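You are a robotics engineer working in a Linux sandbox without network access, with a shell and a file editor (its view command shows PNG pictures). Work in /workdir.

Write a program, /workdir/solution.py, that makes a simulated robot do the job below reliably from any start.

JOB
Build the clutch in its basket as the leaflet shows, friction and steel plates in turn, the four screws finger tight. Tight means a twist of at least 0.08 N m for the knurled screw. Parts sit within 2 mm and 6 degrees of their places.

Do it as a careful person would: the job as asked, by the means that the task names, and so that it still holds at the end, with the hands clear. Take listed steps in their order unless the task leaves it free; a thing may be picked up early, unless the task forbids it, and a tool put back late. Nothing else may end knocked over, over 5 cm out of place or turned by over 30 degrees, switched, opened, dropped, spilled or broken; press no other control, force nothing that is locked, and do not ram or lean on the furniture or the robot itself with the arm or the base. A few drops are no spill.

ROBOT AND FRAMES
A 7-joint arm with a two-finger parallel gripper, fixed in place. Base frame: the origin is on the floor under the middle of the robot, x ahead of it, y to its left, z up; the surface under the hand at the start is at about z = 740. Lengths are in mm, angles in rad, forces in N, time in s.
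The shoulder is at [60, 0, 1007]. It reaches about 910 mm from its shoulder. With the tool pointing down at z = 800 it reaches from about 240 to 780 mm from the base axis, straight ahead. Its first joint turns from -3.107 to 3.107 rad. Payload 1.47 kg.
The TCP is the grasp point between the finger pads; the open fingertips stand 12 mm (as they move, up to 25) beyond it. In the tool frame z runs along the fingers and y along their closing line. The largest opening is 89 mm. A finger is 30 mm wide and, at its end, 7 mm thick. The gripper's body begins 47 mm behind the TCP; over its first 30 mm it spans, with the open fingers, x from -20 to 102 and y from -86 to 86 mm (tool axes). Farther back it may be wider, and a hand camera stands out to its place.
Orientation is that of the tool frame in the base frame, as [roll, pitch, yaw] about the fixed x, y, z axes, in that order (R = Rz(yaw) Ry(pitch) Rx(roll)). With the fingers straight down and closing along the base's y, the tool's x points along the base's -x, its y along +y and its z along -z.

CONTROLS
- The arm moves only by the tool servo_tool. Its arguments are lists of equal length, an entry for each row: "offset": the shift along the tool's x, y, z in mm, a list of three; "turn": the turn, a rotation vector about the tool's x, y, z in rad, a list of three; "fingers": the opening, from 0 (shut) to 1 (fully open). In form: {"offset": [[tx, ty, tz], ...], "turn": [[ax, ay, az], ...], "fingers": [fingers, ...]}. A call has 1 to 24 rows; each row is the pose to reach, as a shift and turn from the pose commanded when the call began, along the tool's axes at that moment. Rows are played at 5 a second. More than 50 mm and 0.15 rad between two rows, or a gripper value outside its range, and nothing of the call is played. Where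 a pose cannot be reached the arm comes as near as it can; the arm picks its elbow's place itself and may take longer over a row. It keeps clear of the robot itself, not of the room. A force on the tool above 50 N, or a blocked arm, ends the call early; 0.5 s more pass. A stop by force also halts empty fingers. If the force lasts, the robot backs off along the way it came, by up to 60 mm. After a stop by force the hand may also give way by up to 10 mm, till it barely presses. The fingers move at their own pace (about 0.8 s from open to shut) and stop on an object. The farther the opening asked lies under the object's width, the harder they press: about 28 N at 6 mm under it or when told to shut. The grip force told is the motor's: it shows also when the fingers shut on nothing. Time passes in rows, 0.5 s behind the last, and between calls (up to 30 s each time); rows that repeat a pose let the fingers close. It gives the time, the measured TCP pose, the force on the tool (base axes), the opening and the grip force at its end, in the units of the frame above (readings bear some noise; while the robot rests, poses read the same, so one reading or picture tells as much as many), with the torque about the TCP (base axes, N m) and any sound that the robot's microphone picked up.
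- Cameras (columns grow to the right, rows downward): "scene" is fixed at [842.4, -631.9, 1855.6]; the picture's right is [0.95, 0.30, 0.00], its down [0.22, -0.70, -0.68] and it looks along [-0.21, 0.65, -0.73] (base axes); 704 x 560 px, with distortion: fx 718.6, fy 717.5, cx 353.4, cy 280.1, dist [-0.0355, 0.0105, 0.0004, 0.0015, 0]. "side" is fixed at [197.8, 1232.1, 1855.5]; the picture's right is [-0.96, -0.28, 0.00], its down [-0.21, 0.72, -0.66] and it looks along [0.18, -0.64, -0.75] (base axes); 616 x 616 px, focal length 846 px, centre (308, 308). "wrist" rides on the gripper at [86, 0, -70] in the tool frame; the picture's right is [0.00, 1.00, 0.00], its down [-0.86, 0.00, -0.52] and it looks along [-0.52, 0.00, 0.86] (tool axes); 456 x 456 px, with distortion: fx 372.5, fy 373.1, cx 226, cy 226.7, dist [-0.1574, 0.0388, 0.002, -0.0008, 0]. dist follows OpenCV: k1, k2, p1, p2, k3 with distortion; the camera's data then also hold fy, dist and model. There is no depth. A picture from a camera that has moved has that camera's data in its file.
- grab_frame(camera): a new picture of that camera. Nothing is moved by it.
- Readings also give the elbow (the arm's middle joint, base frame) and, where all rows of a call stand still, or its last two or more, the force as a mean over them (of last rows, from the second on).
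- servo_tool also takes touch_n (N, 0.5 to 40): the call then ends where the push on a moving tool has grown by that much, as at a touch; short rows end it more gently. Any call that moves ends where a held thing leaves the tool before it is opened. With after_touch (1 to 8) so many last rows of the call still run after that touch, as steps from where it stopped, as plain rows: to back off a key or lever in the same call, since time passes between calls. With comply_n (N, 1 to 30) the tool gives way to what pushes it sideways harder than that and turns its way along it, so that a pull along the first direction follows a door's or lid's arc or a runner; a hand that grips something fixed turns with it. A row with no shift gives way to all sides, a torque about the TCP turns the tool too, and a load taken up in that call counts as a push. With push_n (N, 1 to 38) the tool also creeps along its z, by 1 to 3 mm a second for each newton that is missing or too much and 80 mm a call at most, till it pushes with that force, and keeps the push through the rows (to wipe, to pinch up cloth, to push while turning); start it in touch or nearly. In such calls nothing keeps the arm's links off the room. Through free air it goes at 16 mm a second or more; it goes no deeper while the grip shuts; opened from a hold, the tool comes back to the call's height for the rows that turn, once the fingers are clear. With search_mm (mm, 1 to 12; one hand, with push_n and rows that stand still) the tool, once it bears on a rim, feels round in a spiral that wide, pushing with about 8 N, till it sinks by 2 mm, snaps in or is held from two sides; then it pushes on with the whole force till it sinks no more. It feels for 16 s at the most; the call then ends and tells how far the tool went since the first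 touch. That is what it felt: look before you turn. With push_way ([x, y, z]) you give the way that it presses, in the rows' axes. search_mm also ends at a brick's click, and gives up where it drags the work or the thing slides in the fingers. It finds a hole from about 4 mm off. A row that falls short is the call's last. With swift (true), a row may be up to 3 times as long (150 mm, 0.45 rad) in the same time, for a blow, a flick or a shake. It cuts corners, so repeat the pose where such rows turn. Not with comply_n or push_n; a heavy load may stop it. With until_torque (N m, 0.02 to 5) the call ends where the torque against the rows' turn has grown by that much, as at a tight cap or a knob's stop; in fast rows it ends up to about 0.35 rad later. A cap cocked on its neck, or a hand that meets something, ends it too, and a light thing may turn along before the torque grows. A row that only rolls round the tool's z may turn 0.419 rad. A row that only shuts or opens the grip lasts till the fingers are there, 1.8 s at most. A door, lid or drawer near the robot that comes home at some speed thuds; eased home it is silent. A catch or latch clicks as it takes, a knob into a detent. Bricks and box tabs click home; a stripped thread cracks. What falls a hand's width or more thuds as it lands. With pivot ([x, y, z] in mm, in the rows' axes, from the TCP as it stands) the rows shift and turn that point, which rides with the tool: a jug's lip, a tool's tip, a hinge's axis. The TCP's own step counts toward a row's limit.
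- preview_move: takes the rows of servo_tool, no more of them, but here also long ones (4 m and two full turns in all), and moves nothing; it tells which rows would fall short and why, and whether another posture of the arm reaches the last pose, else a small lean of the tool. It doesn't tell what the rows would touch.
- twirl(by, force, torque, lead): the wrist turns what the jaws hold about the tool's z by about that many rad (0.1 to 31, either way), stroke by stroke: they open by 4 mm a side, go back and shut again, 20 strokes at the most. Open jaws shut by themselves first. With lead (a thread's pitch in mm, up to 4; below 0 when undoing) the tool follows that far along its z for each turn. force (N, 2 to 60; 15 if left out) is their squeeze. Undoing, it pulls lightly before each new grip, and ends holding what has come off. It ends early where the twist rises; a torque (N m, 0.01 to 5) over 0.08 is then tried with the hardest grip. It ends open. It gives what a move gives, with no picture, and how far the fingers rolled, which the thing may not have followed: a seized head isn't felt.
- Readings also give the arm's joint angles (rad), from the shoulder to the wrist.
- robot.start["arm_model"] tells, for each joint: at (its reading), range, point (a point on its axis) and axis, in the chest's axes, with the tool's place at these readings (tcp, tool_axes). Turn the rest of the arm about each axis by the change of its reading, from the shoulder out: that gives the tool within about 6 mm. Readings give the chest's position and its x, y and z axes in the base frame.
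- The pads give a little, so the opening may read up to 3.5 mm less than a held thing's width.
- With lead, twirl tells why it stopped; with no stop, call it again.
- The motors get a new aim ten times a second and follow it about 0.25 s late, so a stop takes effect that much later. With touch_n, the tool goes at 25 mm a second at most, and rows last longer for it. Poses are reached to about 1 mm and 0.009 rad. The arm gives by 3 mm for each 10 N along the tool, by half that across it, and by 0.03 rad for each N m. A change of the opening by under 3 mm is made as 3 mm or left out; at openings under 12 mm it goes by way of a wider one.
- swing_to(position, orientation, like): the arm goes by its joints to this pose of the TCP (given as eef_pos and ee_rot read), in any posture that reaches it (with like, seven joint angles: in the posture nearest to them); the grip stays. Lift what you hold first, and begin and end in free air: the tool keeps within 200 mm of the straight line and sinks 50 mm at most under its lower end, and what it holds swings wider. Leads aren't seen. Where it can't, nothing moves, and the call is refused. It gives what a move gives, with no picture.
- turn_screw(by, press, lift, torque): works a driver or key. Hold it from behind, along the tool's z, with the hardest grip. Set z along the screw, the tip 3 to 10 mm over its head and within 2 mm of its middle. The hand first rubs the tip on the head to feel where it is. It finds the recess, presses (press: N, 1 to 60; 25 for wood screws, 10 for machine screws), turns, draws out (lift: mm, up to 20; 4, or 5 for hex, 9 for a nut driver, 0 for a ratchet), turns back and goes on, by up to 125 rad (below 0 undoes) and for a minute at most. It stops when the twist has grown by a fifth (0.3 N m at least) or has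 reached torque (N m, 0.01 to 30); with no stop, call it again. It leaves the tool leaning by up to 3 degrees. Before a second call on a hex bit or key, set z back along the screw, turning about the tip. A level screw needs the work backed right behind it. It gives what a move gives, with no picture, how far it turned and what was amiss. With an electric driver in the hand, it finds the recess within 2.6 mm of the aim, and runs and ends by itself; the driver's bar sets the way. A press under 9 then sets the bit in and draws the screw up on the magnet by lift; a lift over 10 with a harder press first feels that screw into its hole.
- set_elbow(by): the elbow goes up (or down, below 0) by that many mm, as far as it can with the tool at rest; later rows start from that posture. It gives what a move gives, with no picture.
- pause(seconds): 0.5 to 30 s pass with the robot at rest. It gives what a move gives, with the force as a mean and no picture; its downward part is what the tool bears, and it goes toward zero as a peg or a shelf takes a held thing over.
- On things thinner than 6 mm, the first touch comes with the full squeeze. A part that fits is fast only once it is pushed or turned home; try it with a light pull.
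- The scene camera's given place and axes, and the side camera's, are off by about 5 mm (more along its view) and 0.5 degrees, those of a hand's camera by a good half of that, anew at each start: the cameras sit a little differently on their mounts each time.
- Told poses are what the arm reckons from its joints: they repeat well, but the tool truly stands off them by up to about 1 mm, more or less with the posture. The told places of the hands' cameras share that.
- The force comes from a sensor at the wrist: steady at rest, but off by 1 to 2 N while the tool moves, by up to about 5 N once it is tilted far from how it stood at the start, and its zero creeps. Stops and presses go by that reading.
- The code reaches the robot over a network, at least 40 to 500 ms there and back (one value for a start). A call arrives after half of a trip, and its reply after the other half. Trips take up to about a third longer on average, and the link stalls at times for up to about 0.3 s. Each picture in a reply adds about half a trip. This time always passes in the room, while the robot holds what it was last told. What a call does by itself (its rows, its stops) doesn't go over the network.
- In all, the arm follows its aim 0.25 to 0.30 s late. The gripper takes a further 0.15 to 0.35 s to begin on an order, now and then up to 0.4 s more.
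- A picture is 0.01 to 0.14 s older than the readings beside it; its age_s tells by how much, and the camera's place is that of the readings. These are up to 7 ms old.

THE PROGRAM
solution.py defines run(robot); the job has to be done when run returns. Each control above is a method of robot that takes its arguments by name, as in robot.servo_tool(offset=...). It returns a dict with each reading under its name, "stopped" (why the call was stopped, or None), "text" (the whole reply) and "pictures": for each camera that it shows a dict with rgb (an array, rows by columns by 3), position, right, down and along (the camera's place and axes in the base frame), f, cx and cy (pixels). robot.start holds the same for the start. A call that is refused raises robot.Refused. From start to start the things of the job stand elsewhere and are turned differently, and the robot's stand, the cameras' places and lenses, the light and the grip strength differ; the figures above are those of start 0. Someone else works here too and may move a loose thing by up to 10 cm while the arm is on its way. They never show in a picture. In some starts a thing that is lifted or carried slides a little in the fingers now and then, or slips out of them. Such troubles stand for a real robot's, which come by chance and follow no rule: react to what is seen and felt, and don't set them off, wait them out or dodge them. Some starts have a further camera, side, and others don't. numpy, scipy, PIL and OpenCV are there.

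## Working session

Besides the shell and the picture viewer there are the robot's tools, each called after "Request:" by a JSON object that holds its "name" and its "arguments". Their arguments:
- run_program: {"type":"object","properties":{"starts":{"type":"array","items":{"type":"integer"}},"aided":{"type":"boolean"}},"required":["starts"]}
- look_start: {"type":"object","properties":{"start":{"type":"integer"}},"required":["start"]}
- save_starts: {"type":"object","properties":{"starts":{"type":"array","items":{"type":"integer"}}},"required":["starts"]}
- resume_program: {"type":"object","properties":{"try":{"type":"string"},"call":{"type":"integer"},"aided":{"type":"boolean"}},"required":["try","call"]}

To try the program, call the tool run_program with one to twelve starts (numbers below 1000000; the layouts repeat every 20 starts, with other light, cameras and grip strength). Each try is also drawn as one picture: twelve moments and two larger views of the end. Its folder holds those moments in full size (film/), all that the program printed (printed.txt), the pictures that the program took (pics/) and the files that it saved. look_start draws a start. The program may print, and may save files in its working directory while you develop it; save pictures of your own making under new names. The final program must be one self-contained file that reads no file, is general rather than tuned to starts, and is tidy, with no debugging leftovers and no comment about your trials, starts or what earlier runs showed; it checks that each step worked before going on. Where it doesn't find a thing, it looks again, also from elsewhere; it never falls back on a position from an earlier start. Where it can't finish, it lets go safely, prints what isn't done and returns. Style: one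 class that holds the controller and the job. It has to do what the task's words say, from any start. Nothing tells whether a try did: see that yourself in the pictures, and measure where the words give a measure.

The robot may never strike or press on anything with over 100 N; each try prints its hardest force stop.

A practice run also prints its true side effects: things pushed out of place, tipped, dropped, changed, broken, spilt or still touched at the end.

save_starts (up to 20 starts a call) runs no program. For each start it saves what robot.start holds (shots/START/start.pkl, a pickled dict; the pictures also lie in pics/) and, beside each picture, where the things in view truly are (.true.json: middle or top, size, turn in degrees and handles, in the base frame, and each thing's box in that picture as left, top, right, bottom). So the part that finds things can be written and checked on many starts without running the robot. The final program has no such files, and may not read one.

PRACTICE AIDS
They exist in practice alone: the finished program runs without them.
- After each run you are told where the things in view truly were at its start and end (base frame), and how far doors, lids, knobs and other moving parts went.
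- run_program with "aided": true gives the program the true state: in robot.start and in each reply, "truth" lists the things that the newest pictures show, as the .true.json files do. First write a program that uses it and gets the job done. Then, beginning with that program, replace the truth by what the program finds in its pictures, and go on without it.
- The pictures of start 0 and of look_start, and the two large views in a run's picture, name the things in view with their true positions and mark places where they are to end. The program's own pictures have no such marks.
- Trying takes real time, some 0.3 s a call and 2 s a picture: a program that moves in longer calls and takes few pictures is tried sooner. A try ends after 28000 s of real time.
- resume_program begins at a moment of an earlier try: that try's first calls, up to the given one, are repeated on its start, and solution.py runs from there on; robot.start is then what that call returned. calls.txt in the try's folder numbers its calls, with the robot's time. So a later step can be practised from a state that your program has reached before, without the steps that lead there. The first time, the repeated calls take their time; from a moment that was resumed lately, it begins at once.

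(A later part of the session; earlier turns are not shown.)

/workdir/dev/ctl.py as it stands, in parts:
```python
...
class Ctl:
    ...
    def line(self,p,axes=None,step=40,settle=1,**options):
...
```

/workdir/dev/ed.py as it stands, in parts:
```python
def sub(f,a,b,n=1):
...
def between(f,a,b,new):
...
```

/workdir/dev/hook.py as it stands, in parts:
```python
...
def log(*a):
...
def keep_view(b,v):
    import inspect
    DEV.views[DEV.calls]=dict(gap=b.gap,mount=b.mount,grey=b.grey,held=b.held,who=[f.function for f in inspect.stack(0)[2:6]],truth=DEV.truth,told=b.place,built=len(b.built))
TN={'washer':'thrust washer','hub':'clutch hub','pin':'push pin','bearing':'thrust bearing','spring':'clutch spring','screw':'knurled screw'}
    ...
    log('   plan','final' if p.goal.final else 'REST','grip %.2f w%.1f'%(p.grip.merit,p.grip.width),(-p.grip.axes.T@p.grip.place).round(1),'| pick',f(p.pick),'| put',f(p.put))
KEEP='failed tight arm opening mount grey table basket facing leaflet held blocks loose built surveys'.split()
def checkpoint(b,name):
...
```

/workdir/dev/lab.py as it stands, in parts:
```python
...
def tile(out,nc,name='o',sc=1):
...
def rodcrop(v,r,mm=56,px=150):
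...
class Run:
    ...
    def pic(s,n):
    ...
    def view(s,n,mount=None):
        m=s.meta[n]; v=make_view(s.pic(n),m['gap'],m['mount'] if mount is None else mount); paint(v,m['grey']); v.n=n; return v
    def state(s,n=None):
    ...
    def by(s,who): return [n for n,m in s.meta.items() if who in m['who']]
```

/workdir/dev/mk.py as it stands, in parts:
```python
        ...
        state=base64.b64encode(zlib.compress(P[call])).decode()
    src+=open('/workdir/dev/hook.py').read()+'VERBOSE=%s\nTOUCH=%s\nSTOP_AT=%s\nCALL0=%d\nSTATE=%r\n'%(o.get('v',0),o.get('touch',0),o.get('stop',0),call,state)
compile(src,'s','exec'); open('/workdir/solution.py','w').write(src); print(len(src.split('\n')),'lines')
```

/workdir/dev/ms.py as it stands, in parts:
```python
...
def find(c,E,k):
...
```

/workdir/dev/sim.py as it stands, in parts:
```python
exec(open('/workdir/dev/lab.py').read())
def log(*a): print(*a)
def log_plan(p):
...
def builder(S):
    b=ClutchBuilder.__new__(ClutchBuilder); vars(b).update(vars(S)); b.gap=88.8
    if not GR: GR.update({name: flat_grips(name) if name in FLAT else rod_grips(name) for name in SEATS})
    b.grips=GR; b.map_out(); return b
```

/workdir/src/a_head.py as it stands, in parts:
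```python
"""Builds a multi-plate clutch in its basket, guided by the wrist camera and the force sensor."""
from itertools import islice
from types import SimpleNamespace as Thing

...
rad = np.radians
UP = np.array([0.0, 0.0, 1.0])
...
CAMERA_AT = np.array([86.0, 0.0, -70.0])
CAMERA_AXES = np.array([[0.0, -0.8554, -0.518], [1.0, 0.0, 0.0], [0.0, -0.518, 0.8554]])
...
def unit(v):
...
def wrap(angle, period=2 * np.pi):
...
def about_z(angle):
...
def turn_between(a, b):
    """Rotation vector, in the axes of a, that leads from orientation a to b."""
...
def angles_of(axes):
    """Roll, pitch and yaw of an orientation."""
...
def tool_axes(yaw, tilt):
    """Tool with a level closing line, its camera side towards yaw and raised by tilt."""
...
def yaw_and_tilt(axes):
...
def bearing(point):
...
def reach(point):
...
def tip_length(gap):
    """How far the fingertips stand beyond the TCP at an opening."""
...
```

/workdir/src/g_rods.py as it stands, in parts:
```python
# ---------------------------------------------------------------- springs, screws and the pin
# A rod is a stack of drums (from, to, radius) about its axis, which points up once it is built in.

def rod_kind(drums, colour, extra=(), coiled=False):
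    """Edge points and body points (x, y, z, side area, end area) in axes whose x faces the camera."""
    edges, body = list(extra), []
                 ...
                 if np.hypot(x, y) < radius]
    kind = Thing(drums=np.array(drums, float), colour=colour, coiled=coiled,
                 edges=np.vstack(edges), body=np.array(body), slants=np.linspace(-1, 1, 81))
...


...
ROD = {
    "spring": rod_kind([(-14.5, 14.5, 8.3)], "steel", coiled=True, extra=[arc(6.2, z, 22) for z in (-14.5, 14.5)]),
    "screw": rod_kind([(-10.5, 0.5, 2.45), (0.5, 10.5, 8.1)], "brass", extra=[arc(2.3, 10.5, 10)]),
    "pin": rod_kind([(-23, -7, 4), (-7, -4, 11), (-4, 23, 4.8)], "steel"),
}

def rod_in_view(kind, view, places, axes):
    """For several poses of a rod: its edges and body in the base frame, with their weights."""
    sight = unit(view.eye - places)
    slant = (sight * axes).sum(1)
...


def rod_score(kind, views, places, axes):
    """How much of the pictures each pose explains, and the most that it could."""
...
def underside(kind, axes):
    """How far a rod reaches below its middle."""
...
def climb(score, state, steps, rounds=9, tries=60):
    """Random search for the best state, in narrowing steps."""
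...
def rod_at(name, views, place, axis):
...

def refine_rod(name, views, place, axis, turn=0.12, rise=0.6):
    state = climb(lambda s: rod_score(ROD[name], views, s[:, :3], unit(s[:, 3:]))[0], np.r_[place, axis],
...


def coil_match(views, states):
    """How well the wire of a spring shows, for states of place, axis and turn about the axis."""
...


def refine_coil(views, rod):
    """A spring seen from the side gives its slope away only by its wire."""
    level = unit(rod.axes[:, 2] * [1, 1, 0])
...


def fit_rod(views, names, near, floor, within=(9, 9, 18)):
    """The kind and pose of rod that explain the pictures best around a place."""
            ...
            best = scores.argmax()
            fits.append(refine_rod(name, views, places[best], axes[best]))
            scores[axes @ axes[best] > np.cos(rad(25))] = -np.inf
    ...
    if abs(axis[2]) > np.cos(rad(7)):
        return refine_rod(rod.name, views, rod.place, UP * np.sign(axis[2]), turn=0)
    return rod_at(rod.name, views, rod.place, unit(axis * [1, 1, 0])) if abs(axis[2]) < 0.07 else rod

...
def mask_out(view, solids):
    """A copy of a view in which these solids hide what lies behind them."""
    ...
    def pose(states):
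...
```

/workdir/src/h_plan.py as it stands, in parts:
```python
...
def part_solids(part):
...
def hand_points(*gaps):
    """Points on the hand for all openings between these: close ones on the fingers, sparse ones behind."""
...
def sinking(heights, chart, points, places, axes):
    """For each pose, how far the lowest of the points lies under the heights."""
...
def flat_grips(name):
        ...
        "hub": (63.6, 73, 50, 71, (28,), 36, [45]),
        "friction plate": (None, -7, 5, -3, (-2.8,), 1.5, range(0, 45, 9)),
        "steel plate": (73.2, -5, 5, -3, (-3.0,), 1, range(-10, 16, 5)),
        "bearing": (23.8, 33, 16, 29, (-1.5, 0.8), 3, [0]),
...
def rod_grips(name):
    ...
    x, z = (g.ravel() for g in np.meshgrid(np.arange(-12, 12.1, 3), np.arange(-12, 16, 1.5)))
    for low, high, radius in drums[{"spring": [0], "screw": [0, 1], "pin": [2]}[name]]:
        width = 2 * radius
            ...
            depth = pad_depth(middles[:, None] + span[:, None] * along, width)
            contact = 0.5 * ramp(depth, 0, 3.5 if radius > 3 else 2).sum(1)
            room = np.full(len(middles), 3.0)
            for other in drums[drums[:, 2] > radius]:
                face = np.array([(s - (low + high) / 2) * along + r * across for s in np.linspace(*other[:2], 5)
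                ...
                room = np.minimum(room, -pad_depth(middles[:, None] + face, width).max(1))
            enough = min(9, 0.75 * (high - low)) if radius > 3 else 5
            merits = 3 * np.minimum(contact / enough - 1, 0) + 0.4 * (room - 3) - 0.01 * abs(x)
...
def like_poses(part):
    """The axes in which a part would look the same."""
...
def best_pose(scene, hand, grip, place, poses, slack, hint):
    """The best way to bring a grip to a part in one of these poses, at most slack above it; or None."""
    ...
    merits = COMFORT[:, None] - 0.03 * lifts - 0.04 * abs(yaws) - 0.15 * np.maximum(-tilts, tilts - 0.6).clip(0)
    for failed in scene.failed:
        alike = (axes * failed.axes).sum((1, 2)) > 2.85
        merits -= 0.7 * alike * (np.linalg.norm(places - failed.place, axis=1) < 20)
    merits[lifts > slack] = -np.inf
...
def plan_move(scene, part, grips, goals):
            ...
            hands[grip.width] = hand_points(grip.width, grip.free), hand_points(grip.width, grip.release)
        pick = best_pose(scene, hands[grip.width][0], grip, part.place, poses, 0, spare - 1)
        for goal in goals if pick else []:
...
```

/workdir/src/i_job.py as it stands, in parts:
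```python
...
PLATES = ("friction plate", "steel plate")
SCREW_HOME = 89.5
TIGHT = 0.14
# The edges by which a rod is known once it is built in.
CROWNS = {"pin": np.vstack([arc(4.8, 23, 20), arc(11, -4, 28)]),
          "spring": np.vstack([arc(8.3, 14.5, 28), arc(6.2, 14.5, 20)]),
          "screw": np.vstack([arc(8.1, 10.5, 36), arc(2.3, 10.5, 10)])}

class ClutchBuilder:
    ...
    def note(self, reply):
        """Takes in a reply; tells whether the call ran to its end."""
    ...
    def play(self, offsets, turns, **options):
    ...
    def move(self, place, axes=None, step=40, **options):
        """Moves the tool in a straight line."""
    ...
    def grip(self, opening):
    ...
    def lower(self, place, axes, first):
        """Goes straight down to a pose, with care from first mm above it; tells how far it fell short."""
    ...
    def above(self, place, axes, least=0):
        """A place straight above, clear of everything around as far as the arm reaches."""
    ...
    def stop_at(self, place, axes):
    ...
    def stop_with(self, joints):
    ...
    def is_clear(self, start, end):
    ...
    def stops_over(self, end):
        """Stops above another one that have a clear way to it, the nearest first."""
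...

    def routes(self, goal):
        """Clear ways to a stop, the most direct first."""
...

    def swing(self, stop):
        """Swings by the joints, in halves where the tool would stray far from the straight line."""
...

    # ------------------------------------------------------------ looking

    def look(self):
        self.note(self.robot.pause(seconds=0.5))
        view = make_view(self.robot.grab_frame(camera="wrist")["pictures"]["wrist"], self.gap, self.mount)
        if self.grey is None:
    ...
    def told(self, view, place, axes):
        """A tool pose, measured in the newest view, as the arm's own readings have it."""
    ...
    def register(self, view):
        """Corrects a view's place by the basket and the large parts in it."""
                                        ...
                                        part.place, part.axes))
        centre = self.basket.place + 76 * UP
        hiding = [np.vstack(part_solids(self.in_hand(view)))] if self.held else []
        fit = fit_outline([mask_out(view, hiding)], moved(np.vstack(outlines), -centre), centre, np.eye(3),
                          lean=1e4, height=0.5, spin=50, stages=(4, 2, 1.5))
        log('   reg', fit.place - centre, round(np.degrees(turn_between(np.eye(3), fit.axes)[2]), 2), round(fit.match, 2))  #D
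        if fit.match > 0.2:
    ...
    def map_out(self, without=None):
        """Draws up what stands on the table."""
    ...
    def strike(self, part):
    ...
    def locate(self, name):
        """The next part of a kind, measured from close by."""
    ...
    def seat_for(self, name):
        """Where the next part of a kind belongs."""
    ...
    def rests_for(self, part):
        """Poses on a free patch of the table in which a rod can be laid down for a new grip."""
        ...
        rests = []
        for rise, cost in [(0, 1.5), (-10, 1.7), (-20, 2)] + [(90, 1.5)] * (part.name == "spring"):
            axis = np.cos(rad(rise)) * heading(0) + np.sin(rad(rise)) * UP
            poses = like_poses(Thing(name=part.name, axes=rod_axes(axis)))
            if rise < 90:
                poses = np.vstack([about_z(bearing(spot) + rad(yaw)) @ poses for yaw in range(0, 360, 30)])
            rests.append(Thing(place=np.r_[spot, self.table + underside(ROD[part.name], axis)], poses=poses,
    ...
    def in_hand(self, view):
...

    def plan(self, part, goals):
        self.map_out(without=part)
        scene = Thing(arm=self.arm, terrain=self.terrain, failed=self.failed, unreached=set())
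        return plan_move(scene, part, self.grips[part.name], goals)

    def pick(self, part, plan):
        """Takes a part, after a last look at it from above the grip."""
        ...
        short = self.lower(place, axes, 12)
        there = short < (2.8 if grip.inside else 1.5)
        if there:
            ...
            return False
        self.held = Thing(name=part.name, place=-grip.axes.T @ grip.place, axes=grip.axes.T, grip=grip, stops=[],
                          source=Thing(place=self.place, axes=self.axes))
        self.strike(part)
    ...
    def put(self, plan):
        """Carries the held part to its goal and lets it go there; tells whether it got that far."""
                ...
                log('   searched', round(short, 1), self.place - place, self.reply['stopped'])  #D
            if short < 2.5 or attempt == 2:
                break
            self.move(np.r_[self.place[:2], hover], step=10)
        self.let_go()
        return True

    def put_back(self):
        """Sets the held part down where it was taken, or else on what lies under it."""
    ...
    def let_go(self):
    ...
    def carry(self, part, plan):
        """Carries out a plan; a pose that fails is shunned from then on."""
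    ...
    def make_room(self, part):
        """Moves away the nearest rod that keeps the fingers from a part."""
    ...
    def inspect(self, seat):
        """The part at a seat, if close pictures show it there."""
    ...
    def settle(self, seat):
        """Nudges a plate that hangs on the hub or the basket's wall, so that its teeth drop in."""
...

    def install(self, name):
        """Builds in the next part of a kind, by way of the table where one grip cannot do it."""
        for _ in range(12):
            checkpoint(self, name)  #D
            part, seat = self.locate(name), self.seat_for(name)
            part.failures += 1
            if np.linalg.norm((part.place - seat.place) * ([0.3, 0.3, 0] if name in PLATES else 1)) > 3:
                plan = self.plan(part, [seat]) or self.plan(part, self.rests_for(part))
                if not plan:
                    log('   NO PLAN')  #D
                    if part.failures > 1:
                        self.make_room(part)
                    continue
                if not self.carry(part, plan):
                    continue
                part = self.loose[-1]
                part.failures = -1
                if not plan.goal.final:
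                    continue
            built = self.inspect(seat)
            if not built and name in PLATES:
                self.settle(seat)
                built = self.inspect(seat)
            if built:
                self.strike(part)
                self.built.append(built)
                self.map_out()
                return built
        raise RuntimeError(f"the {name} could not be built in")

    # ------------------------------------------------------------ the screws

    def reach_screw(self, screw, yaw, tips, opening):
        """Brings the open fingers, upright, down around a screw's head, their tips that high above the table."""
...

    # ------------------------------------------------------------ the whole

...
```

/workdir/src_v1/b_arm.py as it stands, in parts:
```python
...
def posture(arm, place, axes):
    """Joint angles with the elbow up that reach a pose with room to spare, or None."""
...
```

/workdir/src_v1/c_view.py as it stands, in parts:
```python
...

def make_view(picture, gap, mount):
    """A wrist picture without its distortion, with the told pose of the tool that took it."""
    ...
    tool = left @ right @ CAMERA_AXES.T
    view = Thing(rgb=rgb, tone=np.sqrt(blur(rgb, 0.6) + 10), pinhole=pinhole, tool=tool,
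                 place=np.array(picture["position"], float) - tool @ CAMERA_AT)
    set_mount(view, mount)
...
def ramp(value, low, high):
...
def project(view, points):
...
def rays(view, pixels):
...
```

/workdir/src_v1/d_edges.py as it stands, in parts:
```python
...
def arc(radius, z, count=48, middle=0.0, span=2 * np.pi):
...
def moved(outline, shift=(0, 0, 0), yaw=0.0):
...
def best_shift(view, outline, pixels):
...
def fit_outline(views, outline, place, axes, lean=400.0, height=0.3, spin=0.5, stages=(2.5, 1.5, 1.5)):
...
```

View /workdir/v/o.png

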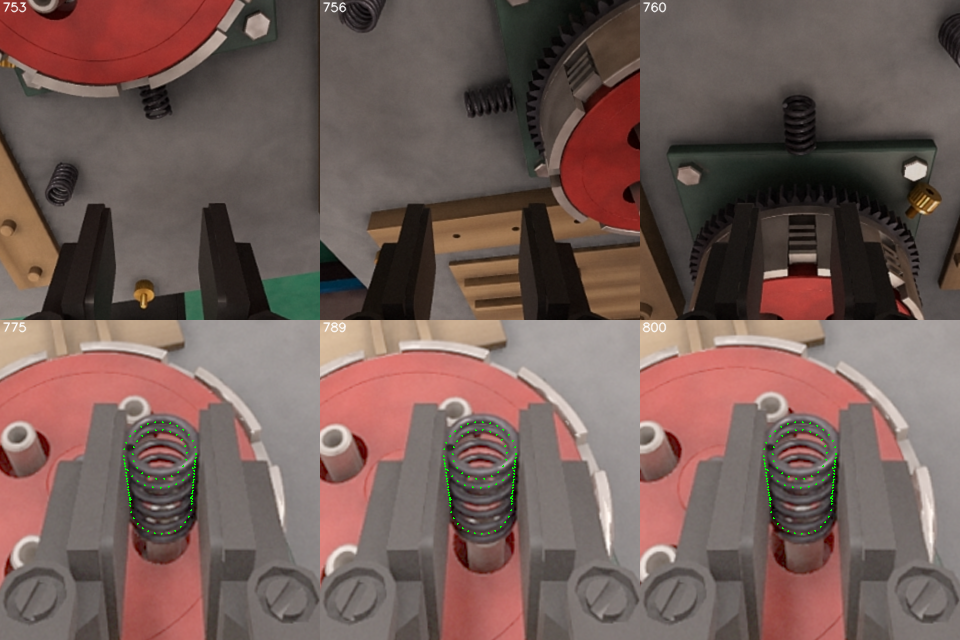

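```bash
cd /workdir && cp -r src src_v2 && cat dev/ed.py && cat > /tmp/e.py <<'E'
exec(open('dev/ed.py').read())
# 1 view place from the readings
sub('c_view.py','def make_view(picture, gap, mount):','def make_view(picture, place, gap, mount):')
sub('c_view.py',''', pinhole=pinhole, tool=tool,
                 place=np.array(picture["position"], float) - tool @ CAMERA_AT)''',', pinhole=pinhole, tool=tool, place=place)')
sub(J,'''view = make_view(self.robot.grab_frame(camera="wrist")["pictures"]["wrist"], self.gap, self.mount)''',
 '''picture = self.robot.grab_frame(camera="wrist")["pictures"]["wrist"]
        view = make_view(picture, self.place, self.gap, self.mount)''')
# 2 register
between(J,'        centre = self.basket.place + 76 * UP\n',"        log('   reg'",'''        outline, centre = np.vstack(outlines), self.basket.place + 76 * UP
        shown = mask_out(view, [np.vstack(part_solids(self.in_hand(view)))] if self.held else [])
        sight = rays(view, project(view, centre) + best_shift(shown, outline, 9))
        fits = [fit_outline([shown], moved(outline, -centre), first, np.eye(3), lean=1e4, height=0.5, spin=50,
                            stages=(4, 2, 1.5)) for first in (centre, view.eye + np.linalg.norm(centre - view.eye) * sight)]
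        fit = max(fits, key=lambda fit: fit.match - 0.01 * np.linalg.norm(fit.place - centre))
''')
# 3 steer
between(J,'    def swing(self, stop):','    # ------------------------------------------------------------ looking','''    def steer(self, stop):
        """Follows the joints' way to a stop in small steps of the tool."""
        count = int(abs(stop.joints - self.joints).sum() / 0.11) + 1
        steps = [self.stop_with(joints) for joints in np.linspace(self.joints, stop.joints, count + 1)[1:]]
        for rows in np.array_split(steps, count // 18 + 1):
            if not self.play([self.axes.T @ (row.place - self.place) for row in [*rows, rows[-1]]],
                             [turn_between(self.axes, row.axes) for row in [*rows, rows[-1]]]):
                return False
        log('   steered', count, self.place - stop.place, self.joints - stop.joints)  #D
        return self.move(stop.place, stop.axes)

    def swing(self, stop):
        """Swings by the joints, in halves where the tool would stray far from the straight line."""
        middle = self.stop_with((self.joints + stop.joints) / 2)
        if (np.linalg.norm(middle.place - (self.place + stop.place) / 2) > 110
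                or middle.place[2] < min(self.place[2], stop.place[2]) - 25):
            return self.swing(middle) and self.swing(stop)
        try:
            return self.note(self.robot.swing_to(position=stop.place.tolist(), orientation=angles_of(stop.axes),
                                                 like=stop.joints.tolist()))
        except self.robot.Refused:
            if not self.held: log('REFUSED', self.place, stop.place)  #D
            return bool(self.held) and self.steer(stop)

    def travel(self, place, axes):
        """Swings to a pose in free air by a clear way; tells whether it got there."""
        goal = self.stop_at(place, axes)
        if goal is None:
            return False
        self.rise()
        route = self.route_to(goal)
        if not route: log('NO ROUTE', self.place, place)  #D
        return bool(route) and all(self.swing(stop) for stop in route)

''')
between(J,'    def routes(self, goal):','    def steer(self','''    def route_to(self, goal):
        """The stops of the most direct clear way to a goal; none if there is no such way."""
        here = Thing(place=self.place, axes=self.axes, joints=self.joints)
        if self.is_clear(here, goal):
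            return [goal]
        starts, ends = [here] + self.stops_over(here), [goal] + self.stops_over(goal)
        for i, j in sorted(np.ndindex(len(starts), len(ends)), key=sum)[1:]:
            if self.is_clear(starts[i], ends[j]):
                return [starts[i]] * (i > 0) + [ends[j]] * (j > 0) + [goal]
        return []

''')
sub('a_head.py','from itertools import islice\n','')
# 4 screw model, floor
G='g_rods.py'
sub(G,'def rod_kind(drums, colour, extra=(), coiled=False):','def rod_kind(drums, colour, holds, extra=(), coiled=False, slope=0.0):')
sub(G,'colour=colour, coiled=coiled,','colour=colour, holds=holds, coiled=coiled, slope=slope,')
sub(G,'# A rod is a stack of drums (from, to, radius) about its axis, which points up once it is built in.','''# A rod is a stack of drums (from, to, radius) about its axis, which points up once it is built in.
# Its holds are the drums by which it may be gripped; slope is the rise of its axis as it lies.''')
between(G,'ROD = {','\n\ndef rod_in_view','''ROD = {
    "spring": rod_kind([(-14.5, 14.5, 8.3)], "steel", [(-14.5, 14.5, 8.3)],
                       extra=[arc(6.2, z, 22) for z in (-14.5, 14.5)], coiled=True),
    "screw": rod_kind([(-10.5, 0.5, 2.45), (0.5, 2.5, 8.4), (2.5, 10.5, 7.8)], "brass",
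                      [(-10.5, 0.5, 2.45), (0.5, 10.5, 8.1)], extra=[arc(2.3, 10.5, 10)], slope=-0.052),
    "pin": rod_kind([(-23, -7, 4), (-7, -4, 11), (-4, 23, 4.8)], "steel", [(-4, 23, 4.8)]),
}
''')
between(G,'def refine_rod(','def coil_match','''def sunk(kind, states, floor):
    """How far poses (place and axis) reach into the floor, beyond what may be an error of the pictures."""
    return np.maximum(floor - 1 - states[:, 2] + underside(kind, unit(states[:, 3:6])), 0)


def refine_rod(name, views, place, axis, floor, turn=0.12):
    score = lambda s: rod_score(ROD[name], views, s[:, :3], unit(s[:, 3:]))[0] - 20 * sunk(ROD[name], s, floor)
    state = climb(score, np.r_[place, axis], np.r_[[0.6] * 3, [turn] * 3])
    return rod_at(name, views, state[:3], unit(state[3:]))


''')
between(G,'def refine_coil(','def fit_rod','''def refine_coil(views, rod, floor):
    """A spring seen from the side gives its slope away only by its wire."""
    level = unit(rod.axes[:, 2] * [1, 1, 0])
    score = lambda states: coil_match(views, states) - 0.05 * sunk(ROD["spring"], states, floor)
    states = np.array([climb(score, np.r_[rod.place, unit(level + rise * UP), turn],
                             np.array([0.5, 0.5, 0.7, 0.04, 0.04, 0.1, 0.5]), 7, 36)
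                       for rise in (-0.3, 0, 0.3, rod.axes[2, 2]) for turn in np.arange(4) * np.pi / 2])
    best = states[score(states).argmax()]
    return rod_at("spring", views, best[:3], unit(best[3:6]))


''')
sub(G,'refine_rod(name, views, places[best], axes[best]))','refine_rod(name, views, places[best], axes[best], floor))')
sub(G,'refine_coil(views, rod)\n    axis = rod.axes[:, 2]','refine_coil(views, rod, floor)\n    axis, slope = rod.axes[:, 2], ROD[rod.name].slope')
sub(G,'UP * np.sign(axis[2]), turn=0)','UP * np.sign(axis[2]), floor, turn=0)')
sub(G,'''    return rod_at(rod.name, views, rod.place, unit(axis * [1, 1, 0])) if abs(axis[2]) < 0.07 else rod''','''    if abs(axis[2] - slope) < 0.08:
        return rod_at(rod.name, views, rod.place, unit(unit(axis * [1, 1, 0]) + slope * UP))
    return rod''')
H='h_plan.py'
sub(H,'''in drums[{"spring": [0], "screw": [0, 1], "pin": [2]}[name]]:''','in ROD[name].holds:')
sub(H,'drums[drums[:, 2] > radius]','drums[drums[:, 2] > radius + 1]')
sub(H,'ramp(depth, 0, 3.5 if radius > 3 else 2)','ramp(depth, 0, 3.5)')
sub(H,'enough = min(9, 0.75 * (high - low)) if radius > 3 else 5','enough = min(9, (0.75 if radius > 3 else 0.55) * (high - low))')
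sub(J,'np.vstack([arc(8.1, 10.5, 36), arc(2.3, 10.5, 10)])','np.vstack([arc(7.7, 10.5, 36), arc(2.3, 10.5, 10)])')
# 6 fasten
between(J,'    def reach_screw(','    # ------------------------------------------------------------ the whole','''    def reach_screw(self, screw, yaw, tips):
        """Brings the open fingers, upright, down around a screw's head, their tips that high above the table."""
        axes = tool_axes(yaw, 0)
        place = np.r_[screw.place[:2], self.table + tips + tip_length(16)]
        if not self.travel(self.above(place, axes, 30), axes):
            return False
        self.grip(24)
        view = self.register(self.look())
        short = self.lower(*self.told(view, place, axes), 10)
        log('   at screw', round(short, 1))  #D
        return short < 1.5

    def roll(self, angle, opening, **options):
        """Sets the fingers, then rolls the hand about its axis and follows the thread."""
        count = int(abs(angle) / 0.41) + 1
        angles = np.r_[0, 0, np.arange(1, count + 1) / count][:, None] * [0, 0, angle]
        self.opening = opening
        return self.play(angles * PITCH / (2 * np.pi), angles, **options)

    def stroke(self, angle):
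        """Turns the screw between the fingers and takes the open hand back; tells whether it ran freely."""
        place, axes, joint = self.place, self.axes, self.joints[6]
        free = self.roll(angle, 11, until_torque=0.08)
        self.roll(joint - self.joints[6], 24)
        self.move(place, axes)
        return free

    def run_down(self, screw):
        """Spins a screw most of the way in, in long strokes that pass over the pin."""
        if self.reach_screw(screw, bearing(screw.place) + 2.75, 97.5):
            for k in range(5):
                if not self.stroke(5.5):
                    break
            log('   ran down', k, self.place)  #D
        self.rise(20)

    def tighten(self, screw):
        """Turns a screw on in short strokes beside the pin; tells whether the twist was reached."""
        outward = screw.place - self.basket.place
        yaw = bearing(screw.place) + wrap(np.arctan2(outward[1], outward[0]) - bearing(screw.place), np.pi)
        reached = False
        if self.reach_screw(screw, yaw + 0.6, 92.5):
            place, axes = self.place, self.axes
            for k in range(40):
                if not self.stroke(1.2):
                    self.note(self.robot.twirl(by=1.0, force=30, torque=TIGHT, lead=PITCH))
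                    reached = "rose to the torque" in (self.reply["stopped"] or "")
                    log('   twirl', k, reached, self.reply['text'][self.reply['text'].find('fingers rolled'):][:34].replace('\\n', ' '), self.place - place)  #D
                    self.grip(24)
                    if reached:
                        break
                    self.move(place, axes)
        self.rise(20)
        return reached

    def fasten(self, screw):
        """Turns a screw in until it is both home and tight."""
        home = Thing(name="screw", place=np.r_[screw.place[:2], self.table + SCREW_HOME], axes=screw.axes)
        checkpoint(self, 'fasten')  #D
        self.run_down(screw)
        for _ in range(4):
            if self.tighten(screw) and self.inspect(home):
                screw.place, self.tight = home.place, self.tight + 1
                return self.map_out()
        raise RuntimeError("a screw could not be made tight")

''')
sub(J,'TIGHT = 0.14\n','PITCH = 1.0\nTIGHT = 0.14\n')
E
python3 /tmp/e.py; python3 - <<'E'
s=open('/workdir/dev/lab.py').read()
s=s.replace("m=s.meta[n]; v=make_view(s.pic(n),m['gap'],m['mount'] if mount is None else mount)","m=s.meta[n]; p=s.pic(n); l,_,r=np.linalg.svd(np.column_stack([p['right'],p['down'],p['along']])); v=make_view(p,m['told'] if m.get('new') else np.array(p['position'])-l@r@CAMERA_AXES.T@CAMERA_AT,m['gap'],m['mount'] if mount is None else mount)")
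open('/workdir/dev/lab.py','w').write(s)
s=open('/workdir/dev/hook.py').read().replace("dict(gap=b.gap,","dict(new=1,gap=b.gap,"); open('/workdir/dev/hook.py','w').write(s)
E
python3 dev/mk.py
```

```text
def sub(f,a,b,n=1):
    s=open('/workdir/src/'+f).read(); assert s.count(a)>=1,(f,a); assert n==0 or s.count(a)==n,(f,a,s.count(a)); open('/workdir/src/'+f,'w').write(s.replace(a,b))
def between(f,a,b,new):
    s=open('/workdir/src/'+f).read(); i=s.index(a); j=s.index(b,i) if b else len(s); open('/workdir/src/'+f,'w').write(s[:i]+new+s[j:])
J='i_job.py'
1892 lines
```

```bash
cd /workdir && cat > /tmp/e.py <<'E'
exec(open('dev/ed.py').read())
sub(J,'''        """Brings the open fingers, upright, down around a screw's head, their tips that high above the table."""''','''        """Brings the open fingers down around a screw's head, their tips that high; gives the stop reached."""''')
sub(J,'''        if not self.travel(self.above(place, axes, 30), axes):
            return False
        self.grip(24)
        view = self.register(self.look())
        short = self.lower(*self.told(view, place, axes), 10)
        log('   at screw', round(short, 1))  #D
        return short < 1.5
''','''        if not self.travel(self.above(place, axes, 30), axes):
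            return None
        self.grip(24)
        place, axes = self.told(self.register(self.look()), place, axes)
        short = self.lower(place, axes, 10)
        log('   at screw', round(short, 1))  #D
        return Thing(place=place, axes=axes, joints=self.joints) if short < 1.5 else None
''')
sub(J,'def stroke(self, angle):','def stroke(self, start, angle):')
sub(J,'''        place, axes, joint = self.place, self.axes, self.joints[6]
''','')
sub(J,'''        self.roll(joint - self.joints[6], 24)
        self.move(place, axes)''','''        self.roll(start.joints[6] - self.joints[6], 24)
        self.move(start.place, start.axes)''')
sub(J,'if self.reach_screw(screw, bearing(screw.place) + 2.75, 97.5):','if start := self.reach_screw(screw, bearing(screw.place) + 2.75, 97.5):')
sub(J,'self.stroke(5.5)','self.stroke(start, 5.5)')
sub(J,'''        if self.reach_screw(screw, yaw + 0.6, 92.5):
            place, axes = self.place, self.axes
''','''        if start := self.reach_screw(screw, yaw + 0.6, 92.5):
''')
sub(J,'self.stroke(1.2)','self.stroke(start, 1.2)')
sub(J,'''self.place - place)  #D
                    self.grip(24)
                    if reached:
                        break
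                    self.move(place, axes)''','''self.place - start.place)  #D
                    self.grip(24)
                    if reached:
                        break
                    self.move(start.place, start.axes)''')
between(J,'    def install(self, name):','    # ------------------------------------------------------------ the screws','''    def install(self, name):
        """Builds in the next part of a kind, by way of the table where one grip cannot do it."""
        doubts = 0
        for _ in range(20):
            checkpoint(self, name)  #D
            part, seat = self.locate(name), self.seat_for(name)
            part.failures += 1
            if doubts > 1 or np.linalg.norm((part.place - seat.place) * ([0.3, 0.3, 0] if name in PLATES else 1)) > 3:
                plan, doubts = self.plan(part, [seat]) or self.plan(part, self.rests_for(part)), 0
                if not plan:
                    log('   NO PLAN')  #D
                    if part.failures > 1:
                        self.make_room(part)
                    continue
                if not self.carry(part, plan):
                    continue
                part = self.loose[-1]
                part.failures = -1
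                if not plan.goal.final:
                    continue
            built = self.inspect(seat)
            if not built and name in PLATES:
                self.settle(seat)
                built = self.inspect(seat)
            if built:
                self.strike(part)
                self.built.append(built)
                self.map_out()
                return built
            doubts += 1
        raise RuntimeError(f"the {name} could not be built in")

''')
sub(J,'''            if short < 2.5 or attempt == 2:
                break
            self.move(np.r_[self.place[:2], hover], step=10)
        self.let_go()
        return True
''','''            if short < 2.5 or attempt == 2 and (plan.grip.inside or not goal.final):
                self.let_go()
                return True
            self.move(np.r_[self.place[:2], hover], step=10)
        self.put_back()
        return False
''')
H='h_plan.py'
sub(H,'(None, -7, 5, -3, (-2.8,), 1.5','(None, -7, 5, -3, (-2.8, 0.8), 1.5')
sub(H,'(73.2, -5, 5, -3, (-3.0,), 1,','(73.2, -5, 5, -3, (-3.0, 0.8), 1,')
E
python3 /tmp/e.py; python3 dev/mk.py; cat > /tmp/a.py <<'E'
exec(open('/workdir/dev/sim.py').read())
out=[]
for run,n in (('40',1233),('28',649),('28',1141)):
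    R=Run('028_start'+run); print([l[:110] for l in open(R.dir+'/log.txt') if l.split()[0]==str(n)])
    b=builder(R.state(n)); vs=[R.view(k) for k in R.by('measure') if k<=n][-3:]
    p=[p for p in b.loose if getattr(p,'failures',0)>0 and p.name in ROD][-1]
    q=fit_rod(vs,[p.name],p.place,b.table); print(p.place,p.axes[:,2],'->',q.place,q.axes[:,2],q.match, (q.place-b.basket.place)@about_z(b.facing))
    q.axis=q.axes[:,2]; out+=[rodcrop(v,q,90,300) for v in vs]
    vars(p).update(vars(q)); t=time.time(); log_plan(b.plan(p,[b.seat_for(p.name)]) or b.plan(p,b.rests_for(p))); print(time.time()-t)
tile(out,3)
E
python3 /tmp/a.py
```

```text
1893 lines
['1233 fit screw [511.1 378.6 758.3] [-0.95 -0.3  -0.08] 0.66 \n', '1233    NO PLAN\n', '1233 == screw 17 clock 1931 real 2698\n']
[511.06 378.63 758.3 ] [-0.95 -0.3  -0.08] -> [511.15 378.68 758.29] [-0.96 -0.29 -0.05] 0.5537637808914725 [-40.42  67.5   18.27]
   NO PLAN
1.032278299331665
[' 649 fit spring [650.6 438.9 747.2] [0.67 0.74 0.  ] 0.89 | true-est [-0.6  0.1  0.8] tilt 90\n', ' 649    NO PLAN\n', ' 649 == spring 12 clock 921 real 1012\n']
[650.59 438.95 747.19] [0.67 0.74 0.  ] -> [650.   439.29 748.42] [-0.69 -0.72  0.  ] 0.861137155629529 [100.14  10.19   8.43]
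   plan REST grip -0.03 w16.6 [-3.  0. 22.] | pick yaw 9 tilt 10 lift 0.0 m -0.01 | put yaw 0 tilt 10 lift 0.0 m 1.00
2.344681978225708
['1141 fit screw [671.5 421.1 750.7] [ 0.  0. -1.] 0.64 \n', '1141    NO PLAN\n', '1141 == screw 17 clock 1705 real 2442\n']
[671.53 421.1  750.72] [ 0.  0. -1.] -> [671.57 421.19 750.62] [ 0.  0. -1.] 0.6991939330014414 [102.45 -17.88  10.63]
   NO PLAN
6.331176996231079
```

View /workdir/v/o.png

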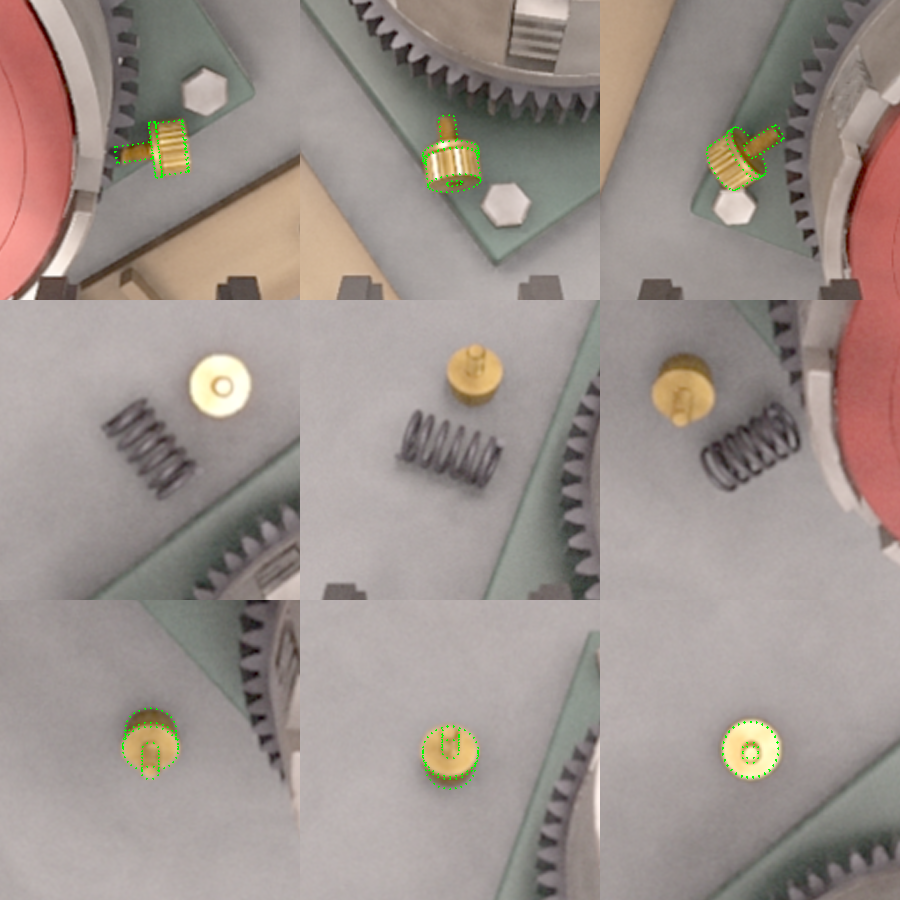

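```bash
cd /workdir && cat > /tmp/a.py <<'E'
exec(open('/workdir/dev/sim.py').read())
R=Run('028_start40'); n=1233
b=builder(R.state(n)); vs=[R.view(k) for k in R.by('measure') if k<=n][-3:]
p=[p for p in b.loose if getattr(p,'failures',0)>0 and p.name in ROD][-1]
q=fit_rod(vs,[p.name],p.place,b.table); vars(p).update(vars(q)); b.map_out(without=p)
poses=like_poses(p); res=[]
for g in b.grips['screw']:
    axes=poses@g.axes; places=p.place+poses@g.place
    u=(abs(axes[:,2,1])<0.2)&(axes[:,2,2]<0.05)&(axes[:,2,0]>-0.65)
    if not u.any(): continue
    h=hand_points(g.width,g.free); T=b.terrain
    c=sinking(T.heights[0],T.chart,h.close,places[u],axes[u])+.7; s=sinking(T.heights[-1],T.chart,h.sparse,places[u],axes[u])+5
    i=np.maximum(c,s).argmin(); y,t=yaw_and_tilt(axes[u][i]); res.append((max(c[i],s[i]),c[i],s[i],g.width,g.merit,np.degrees(wrap(y-bearing(p.place))),np.degrees(t),*(-g.axes.T@g.place)))
res=np.array(sorted(res)); print(len(b.grips['screw']),len(res)); print(res[:8]); print(res[np.argsort(res[:,1])][:6])
E
python3 /tmp/a.py; grep -n "screw" runs/02[67]_start20/log.txt | cut -c1-170 | head
```

```text
2770 2003
[[  0.14   0.14  -8.65  16.2   -1.5  -23.35   2.98  14.5    0.    23.45]
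 [  0.14   0.14  -8.65  16.2   -1.5  156.65  -2.98 -14.5    0.    23.45]
 [  1.64   1.64  -7.15  16.2   -0.09 -23.35   2.98  14.5    0.    21.95]
 [  1.64   1.64  -7.15  16.2   -0.09 156.65  -2.98 -14.5    0.    21.95]
 [  1.69   1.69  -7.    16.2   -0.92 -23.35   2.98  17.5    0.    21.95]
 [  1.69   1.69  -7.    16.2   -0.92 156.65  -2.98 -17.5    0.    21.95]
 [  3.14   3.14  -5.65  16.2   -0.09 -23.35   2.98  14.5    0.    20.45]
 [  3.14   3.14  -5.65  16.2   -0.09 156.65  -2.98 -14.5    0.    20.45]]
[[ 38.    -0.05  38.    16.2   -0.59 -23.35  82.98 -11.04   0.    25.87]
 [ 37.82   0.08  37.82  16.2   -1.15 -23.35  82.98 -11.04   0.    27.37]
 [ 29.89   0.08  29.89  16.2   -1.15 -23.35  -7.02  17.42   0.    21.  ]
 [ 29.89   0.08  29.89  16.2   -1.15 156.65   7.02 -17.42   0.    21.  ]
 [  0.14   0.14  -8.65  16.2   -1.5  -23.35   2.98  14.5    0.    23.45]
 [  0.14   0.14  -8.65  16.2   -1.5  156.65  -2.98 -14.5    0.    23.45]]
```

```bash
cd /workdir && cat > /tmp/e.py <<'E'
exec(open('dev/ed.py').read())
H='h_plan.py'
sub(H,'part.place, poses, 0, spare - 1)','part.place, poses, scene.leeway, spare - 1)')
sub(J,'''        self.map_out(without=part)
        scene = Thing(arm=self.arm, terrain=self.terrain, failed=self.failed, unreached=set())''','''        """The best move of a part; after failures the fingertips may come to rest on what lies beside it."""
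        self.map_out(without=part)
        scene = Thing(arm=self.arm, terrain=self.terrain, failed=self.failed, unreached=set(),
                      leeway=np.clip(0.8 * (part.failures - 1), 0, 2.4))''')
sub(J,'there = short < (2.8 if grip.inside else 1.5)','there = short < plan.pick.lift + (2.8 if grip.inside else 1.5)')
sub(J,'''        self.held = Thing(name=part.name, place=-grip.axes.T @ grip.place, axes=grip.axes.T, grip=grip, stops=[],
                          source=Thing(place=self.place, axes=self.axes))''','''        self.held = Thing(name=part.name, place=-grip.axes.T @ grip.place - short * axes[2], axes=grip.axes.T,
                          grip=grip, stops=[], source=Thing(place=self.place, axes=self.axes))''')
sub(J,'''        for rise, cost in [(0, 1.5), (-10, 1.7), (-20, 2)] + [(90, 1.5)] * (part.name == "spring"):''','''        on_end = {"spring": [(90, 1.5)], "screw": [(-90, 3.5)]}.get(part.name, [])
        for rise, cost in [(0, 1.5), (-10, 1.7), (-20, 2)] + on_end:''')
sub(J,'if rise < 90:','if abs(rise) < 90:')
E
python3 /tmp/e.py; python3 dev/mk.py; cat > /tmp/a.py <<'E'
exec(open('/workdir/dev/sim.py').read())
out=[]
for run,n in (('40',1233),('28',1141),('40',1098),('40',1242),('40',1385),('43',976),('43',1076),('40',1133),('43',1112),('40',756)):
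    R=Run('028_start'+run); 
    b=builder(R.state(n-1)); vs=[R.view(k) for k in R.by('measure') if k<=n][-3:]
    L=[l for l in open(R.dir+'/log.txt') if l.split()[0]==str(n)][0]; P=np.array(L[L.index('[')+1:L.index(']')].split(),float); name=L.split()[2]
    p=min(b.loose,key=lambda p:np.linalg.norm(p.place-P))
    q=fit_rod(vs,[name],p.place,b.table); print(run,n,P,'->',q.place,q.axes[:,2],round(q.match,2))
    vars(p).update(vars(q))
    for f in (1,2,3):
        p.failures=f; pl=b.plan(p,[b.seat_for(p.name)]) or b.plan(p,b.rests_for(p)); log_plan(pl)
        if pl and pl.grip.merit>-1: print('      rest axis z',pl.put.pose[2,2].round(2)); break
E
python3 /tmp/a.py
```

```text
1896 lines
40 1233 [511.1 378.6 758.3] -> [510.96 378.6  758.14] [-0.96 -0.27 -0.05] 0.56
   NO PLAN
   plan final grip -1.50 w16.2 [-14.5   0.   23.5] | pick yaw 154 tilt -3 lift 0.7 m 0.46 | put yaw -52 tilt 90 lift 0.0 m 0.82
   plan final grip -1.50 w16.2 [-14.5   0.   23.5] | pick yaw 154 tilt -3 lift 1.2 m 0.75 | put yaw -52 tilt 90 lift 0.0 m 0.82
28 1141 [671.5 421.1 750.7] -> [671.59 421.21 750.53] [ 0.  0. -1.] 0.7
   plan REST grip -0.28 w4.9 [-12.9   0.   26.5] | pick yaw -4 tilt 10 lift 0.0 m 1.00 | put yaw 5 tilt 10 lift 0.0 m 1.00
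      rest axis z -1.0
40 1098 [707.5 442.4 750.3] -> [707.56 442.38 750.43] [ 0.  0. -1.] 0.8
   plan REST grip -0.24 w4.9 [-15.8   0.   24.8] | pick yaw 56 tilt 50 lift 0.0 m 0.92 | put yaw -28 tilt -20 lift 0.7 m 0.90
      rest axis z -0.34
40 1242 [367.1 208.8 750.2] -> [367.11 208.86 750.44] [ 0.  0. -1.] 0.61
   plan REST grip -0.26 w4.9 [-16.7   0.   23.3] | pick yaw -66 tilt 70 lift 0.0 m 0.86 | put yaw -28 tilt -10 lift 0.0 m 0.95
      rest axis z -0.17
40 1385 [543.3  80.5 750.4] -> [542.7   80.42 750.44] [ 0.  0. -1.] 0.77
   plan REST grip -0.26 w4.9 [-16.7   0.   23.3] | pick yaw 36 tilt 70 lift 0.0 m 0.88 | put yaw -28 tilt -10 lift 0.0 m 0.95
      rest axis z -0.17
43 976 [572.4 130.7 749.6] -> [572.26 130.81 749.67] [ 0.  0. -1.] 0.73
   plan REST grip -0.26 w4.9 [-16.7   0.   23.3] | pick yaw -30 tilt 70 lift 0.0 m 0.89 | put yaw -28 tilt -10 lift 0.0 m 0.95
      rest axis z -0.17
43 1076 [597.8 448.6 757.9] -> [597.67 448.69 757.82] [ 0.74 -0.67 -0.05] 0.57
   NO PLAN
   plan REST grip -1.01 w4.9 [16.7  0.  24.8] | pick yaw -83 tilt 17 lift 0.8 m 0.52 | put yaw 0 tilt 10 lift 0.0 m 1.00
   plan REST grip -1.01 w4.9 [16.7  0.  24.8] | pick yaw -83 tilt 17 lift 0.8 m 0.52 | put yaw 0 tilt 10 lift 0.0 m 1.00
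40 1133 [482.4 251.8 747.9] -> [482.43 251.98 747.56] [-0.99  0.14 -0.05] 0.58
   plan final grip -0.09 w16.2 [-14.5   0.   22. ] | pick yaw 140 tilt -3 lift 0.0 m 0.89 | put yaw 58 tilt 90 lift 0.0 m 0.81
      rest axis z 1.0
43 1112 [482.2 255.5 747.4] -> [481.64 254.94 746.58] [ 0.84  0.54 -0.05] 0.53
   plan REST grip 0.00 w16.2 [-5.4  0.  21. ] | pick yaw 1 tilt 7 lift 0.0 m 1.00 | put yaw 0 tilt 10 lift 0.0 m 1.00
      rest axis z 0.0
40 756 [523.5 295.1 744.3] -> [524.16 296.67 748.96] [-0.7  -0.72  0.  ] 0.62
   plan final grip -0.03 w16.6 [-3.   0.  26.5] | pick yaw 13 tilt 50 lift 0.0 m 0.95 | put yaw -91 tilt -40 lift 13.5 m 0.32
      rest axis z 1.0
```

```bash
cd /workdir && cat > /tmp/a.py <<'E'
exec(open('/workdir/dev/sim.py').read())
run,n='43',1112
R=Run('028_start'+run); b=builder(R.state(n-1)); vs=[R.view(k) for k in R.by('measure') if k<=n][-3:]
p=min(b.loose,key=lambda p:np.linalg.norm(p.place-[482,255,747])); q=fit_rod(vs,['screw'],p.place,b.table); vars(p).update(vars(q)); b.map_out(without=p)
seat=b.seat_for('screw'); print(seat.place-b.basket.place,np.degrees(bearing(seat.place)),[(x.name,(x.place-b.basket.place).round()) for x in b.built[-2:]],reach(seat.place))
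sc=Thing(arm=b.arm,terrain=b.terrain,failed=[],unreached=set()); H={}; rows={}
for g in b.grips['screw']:
    if g.width<10 or g.merit<-1.4: continue
    if not H: H=hand_points(g.width,g.free),hand_points(g.width,g.release)
    t=round(np.degrees(yaw_and_tilt(g.axes)[1]))
    if not (40<t<130 or -130<t<-40): continue
    a=best_pose(sc,H[0],g,p.place,like_poses(p),3,-9); c=best_pose(sc,H[1],g,seat.place,seat.poses,0.1,-9)
    if a and c: rows.setdefault(t,[]).append((round(g.merit,2),(-g.axes.T@g.place).round(1),round(a.lift,1),round(a.merit,2),round(c.merit,2)))
for t,r in rows.items(): print(t,len(r),sorted(r,key=lambda x:x[2]-x[0])[:3])
E
python3 /tmp/a.py
```

```text
[ 0.43 26.51 95.  ] 36.325275294320356 [('spring', array([-27.,  -0.,  74.])), ('screw', array([27., -1., 90.]))] 654.7667675320351
```

```bash
cd /workdir && cat >> /tmp/a.py <<'E'
for t0 in (90,80,70,60):
  G=[g for g in b.grips['screw'] if g.width>10 and round(np.degrees(yaw_and_tilt(g.axes)[1]))==t0 and g.merit>-1.4]
  ok=[(g,best_pose(sc,H[0],g,p.place,like_poses(p),3,-9),best_pose(sc,H[1],g,seat.place,seat.poses,6,-9)) for g in G]
  print(t0,len(G),sum(a is not None for g,a,c in ok),sum(c is not None for g,a,c in ok))
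  for g,a,c in sorted([o for o in ok if o[1] and o[2]],key=lambda o:o[1].lift+o[2].lift-o[0].merit)[:3]: print('   ',round(g.merit,2),(-g.axes.T@g.place).round(1),'pick',round(a.lift,1),round(a.merit,2),'put',round(c.lift,1),round(c.merit,2),round(np.degrees(wrap(yaw_and_tilt(c.axes)[0]-bearing(c.place)))))
g=[g for g in b.grips['screw'] if g.width>10 and np.allclose(-g.axes.T@g.place,[-14.5,0,22],atol=.2) and round(np.degrees(yaw_and_tilt(g.axes)[1]))==90][0]
axes=seat.poses@g.axes; places=seat.place+seat.poses@g.place; T=b.terrain
for a,pl,c,s in zip(axes,places,sinking(T.heights[0],T.chart,H[1].close,places,axes),sinking(T.heights[-1],T.chart,H[1].sparse,places,axes)): print(round(np.degrees(wrap(yaw_and_tilt(a)[0]-bearing(pl)))),round(c,1),round(s,1),posture(b.arm,pl,a) is not None,end=' | ')
E
python3 /tmp/a.py
```

```text
[ 0.43 26.51 95.  ] 36.325275294320356 [('spring', array([-27.,  -0.,  74.])), ('screw', array([27., -1., 90.]))] 654.7667675320351
90 68 25 38
80 68 0 39
70 69 0 43
60 68 0 49
8 0.5 -6.5 False | 24 0.5 -1.5 True | 39 0.5 -1.5 True | 55 -1.5 3.5 True | 70 5.5 3.5 True | 85 5.5 3.5 True | 100 5.5 3.5 False | 115 5.5 3.5 False | 130 5.5 3.5 False | 144 -1.5 3.5 False | 159 -6.0 54.5 False | 173 -6.0 218.5 False | -172 -6.0 218.5 False | -158 -6.0 218.5 False | -143 -6.0 218.5 False | -128 -6.0 218.5 False | -114 -6.0 85.5 False | -99 -6.0 -19.3 False | -84 -6.0 -19.3 True | -69 -6.0 -19.3 True | -53 -6.0 -8.0 True | -38 -6.0 -6.5 True | -23 -4.5 -6.5 True | -7 0.5 -6.5 False | 
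```

```bash
cd /workdir && cat > /tmp/e.py <<'E'
exec(open('dev/ed.py').read())
sub(J,'''    def plan(self, part, goals):
        """The best move of a part; after failures the fingertips may come to rest on what lies beside it."""
        self.map_out(without=part)
        scene = Thing(arm=self.arm, terrain=self.terrain, failed=self.failed, unreached=set(),
                      leeway=np.clip(0.8 * (part.failures - 1), 0, 2.4))''','''    def plan(self, part, goals, leeway=0.0):
        """The best move of a part; the fingertips may meet what lies beside it that much early."""
        self.map_out(without=part)
        scene = Thing(arm=self.arm, terrain=self.terrain, shunned=self.shunned, unreached=set(), leeway=leeway)''')
sub(J,'''        doubts = 0
        for _ in range(20):''','''        doubts, self.shunned = 0, []
        for attempt in range(20):''')
sub(J,'''                plan, doubts = self.plan(part, [seat]) or self.plan(part, self.rests_for(part)), 0
''','''                doubts, leeway = 0, np.clip(0.6 * (attempt - 1), 0, 2.4)
                plan = self.plan(part, [seat], leeway) or self.plan(part, self.rests_for(part), leeway)
''')
sub(J,'''                if not plan.goal.final:
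                    continue
''','''                if not plan.goal.final:
                    self.shunned.append(plan.put)
                    continue
''')
sub(J,'self.failed','self.shunned',0)
sub('h_plan.py','''    for failed in scene.failed:
        alike = (axes * failed.axes).sum((1, 2)) > 2.85
        merits -= 0.7 * alike * (np.linalg.norm(places - failed.place, axis=1) < 20)''','''    for shunned in scene.shunned:
        alike = (axes * shunned.axes).sum((1, 2)) > 2.85
        merits -= 0.7 * alike * (np.linalg.norm(places - shunned.place, axis=1) < 20)''')
sub(J,'''                poses = np.vstack([about_z(bearing(spot) + rad(yaw)) @ poses for yaw in range(0, 360, 30)])''','''                poses = np.vstack([about_z(bearing(spot) + rad(side * yaw)) @ poses
                                   for yaw in (75, 100, 125, 150) for side in (1, -1)])''')
s=open('dev/hook.py').read().replace("'failed tight","'shunned tight"); open('dev/hook.py','w').write(s)
s=open('dev/sim.py').read().replace("b.gap=88.8","b.gap=88.8; b.shunned=[]"); open('dev/sim.py','w').write(s)
E
python3 /tmp/e.py; python3 dev/mk.py
```

```text
1898 lines
```

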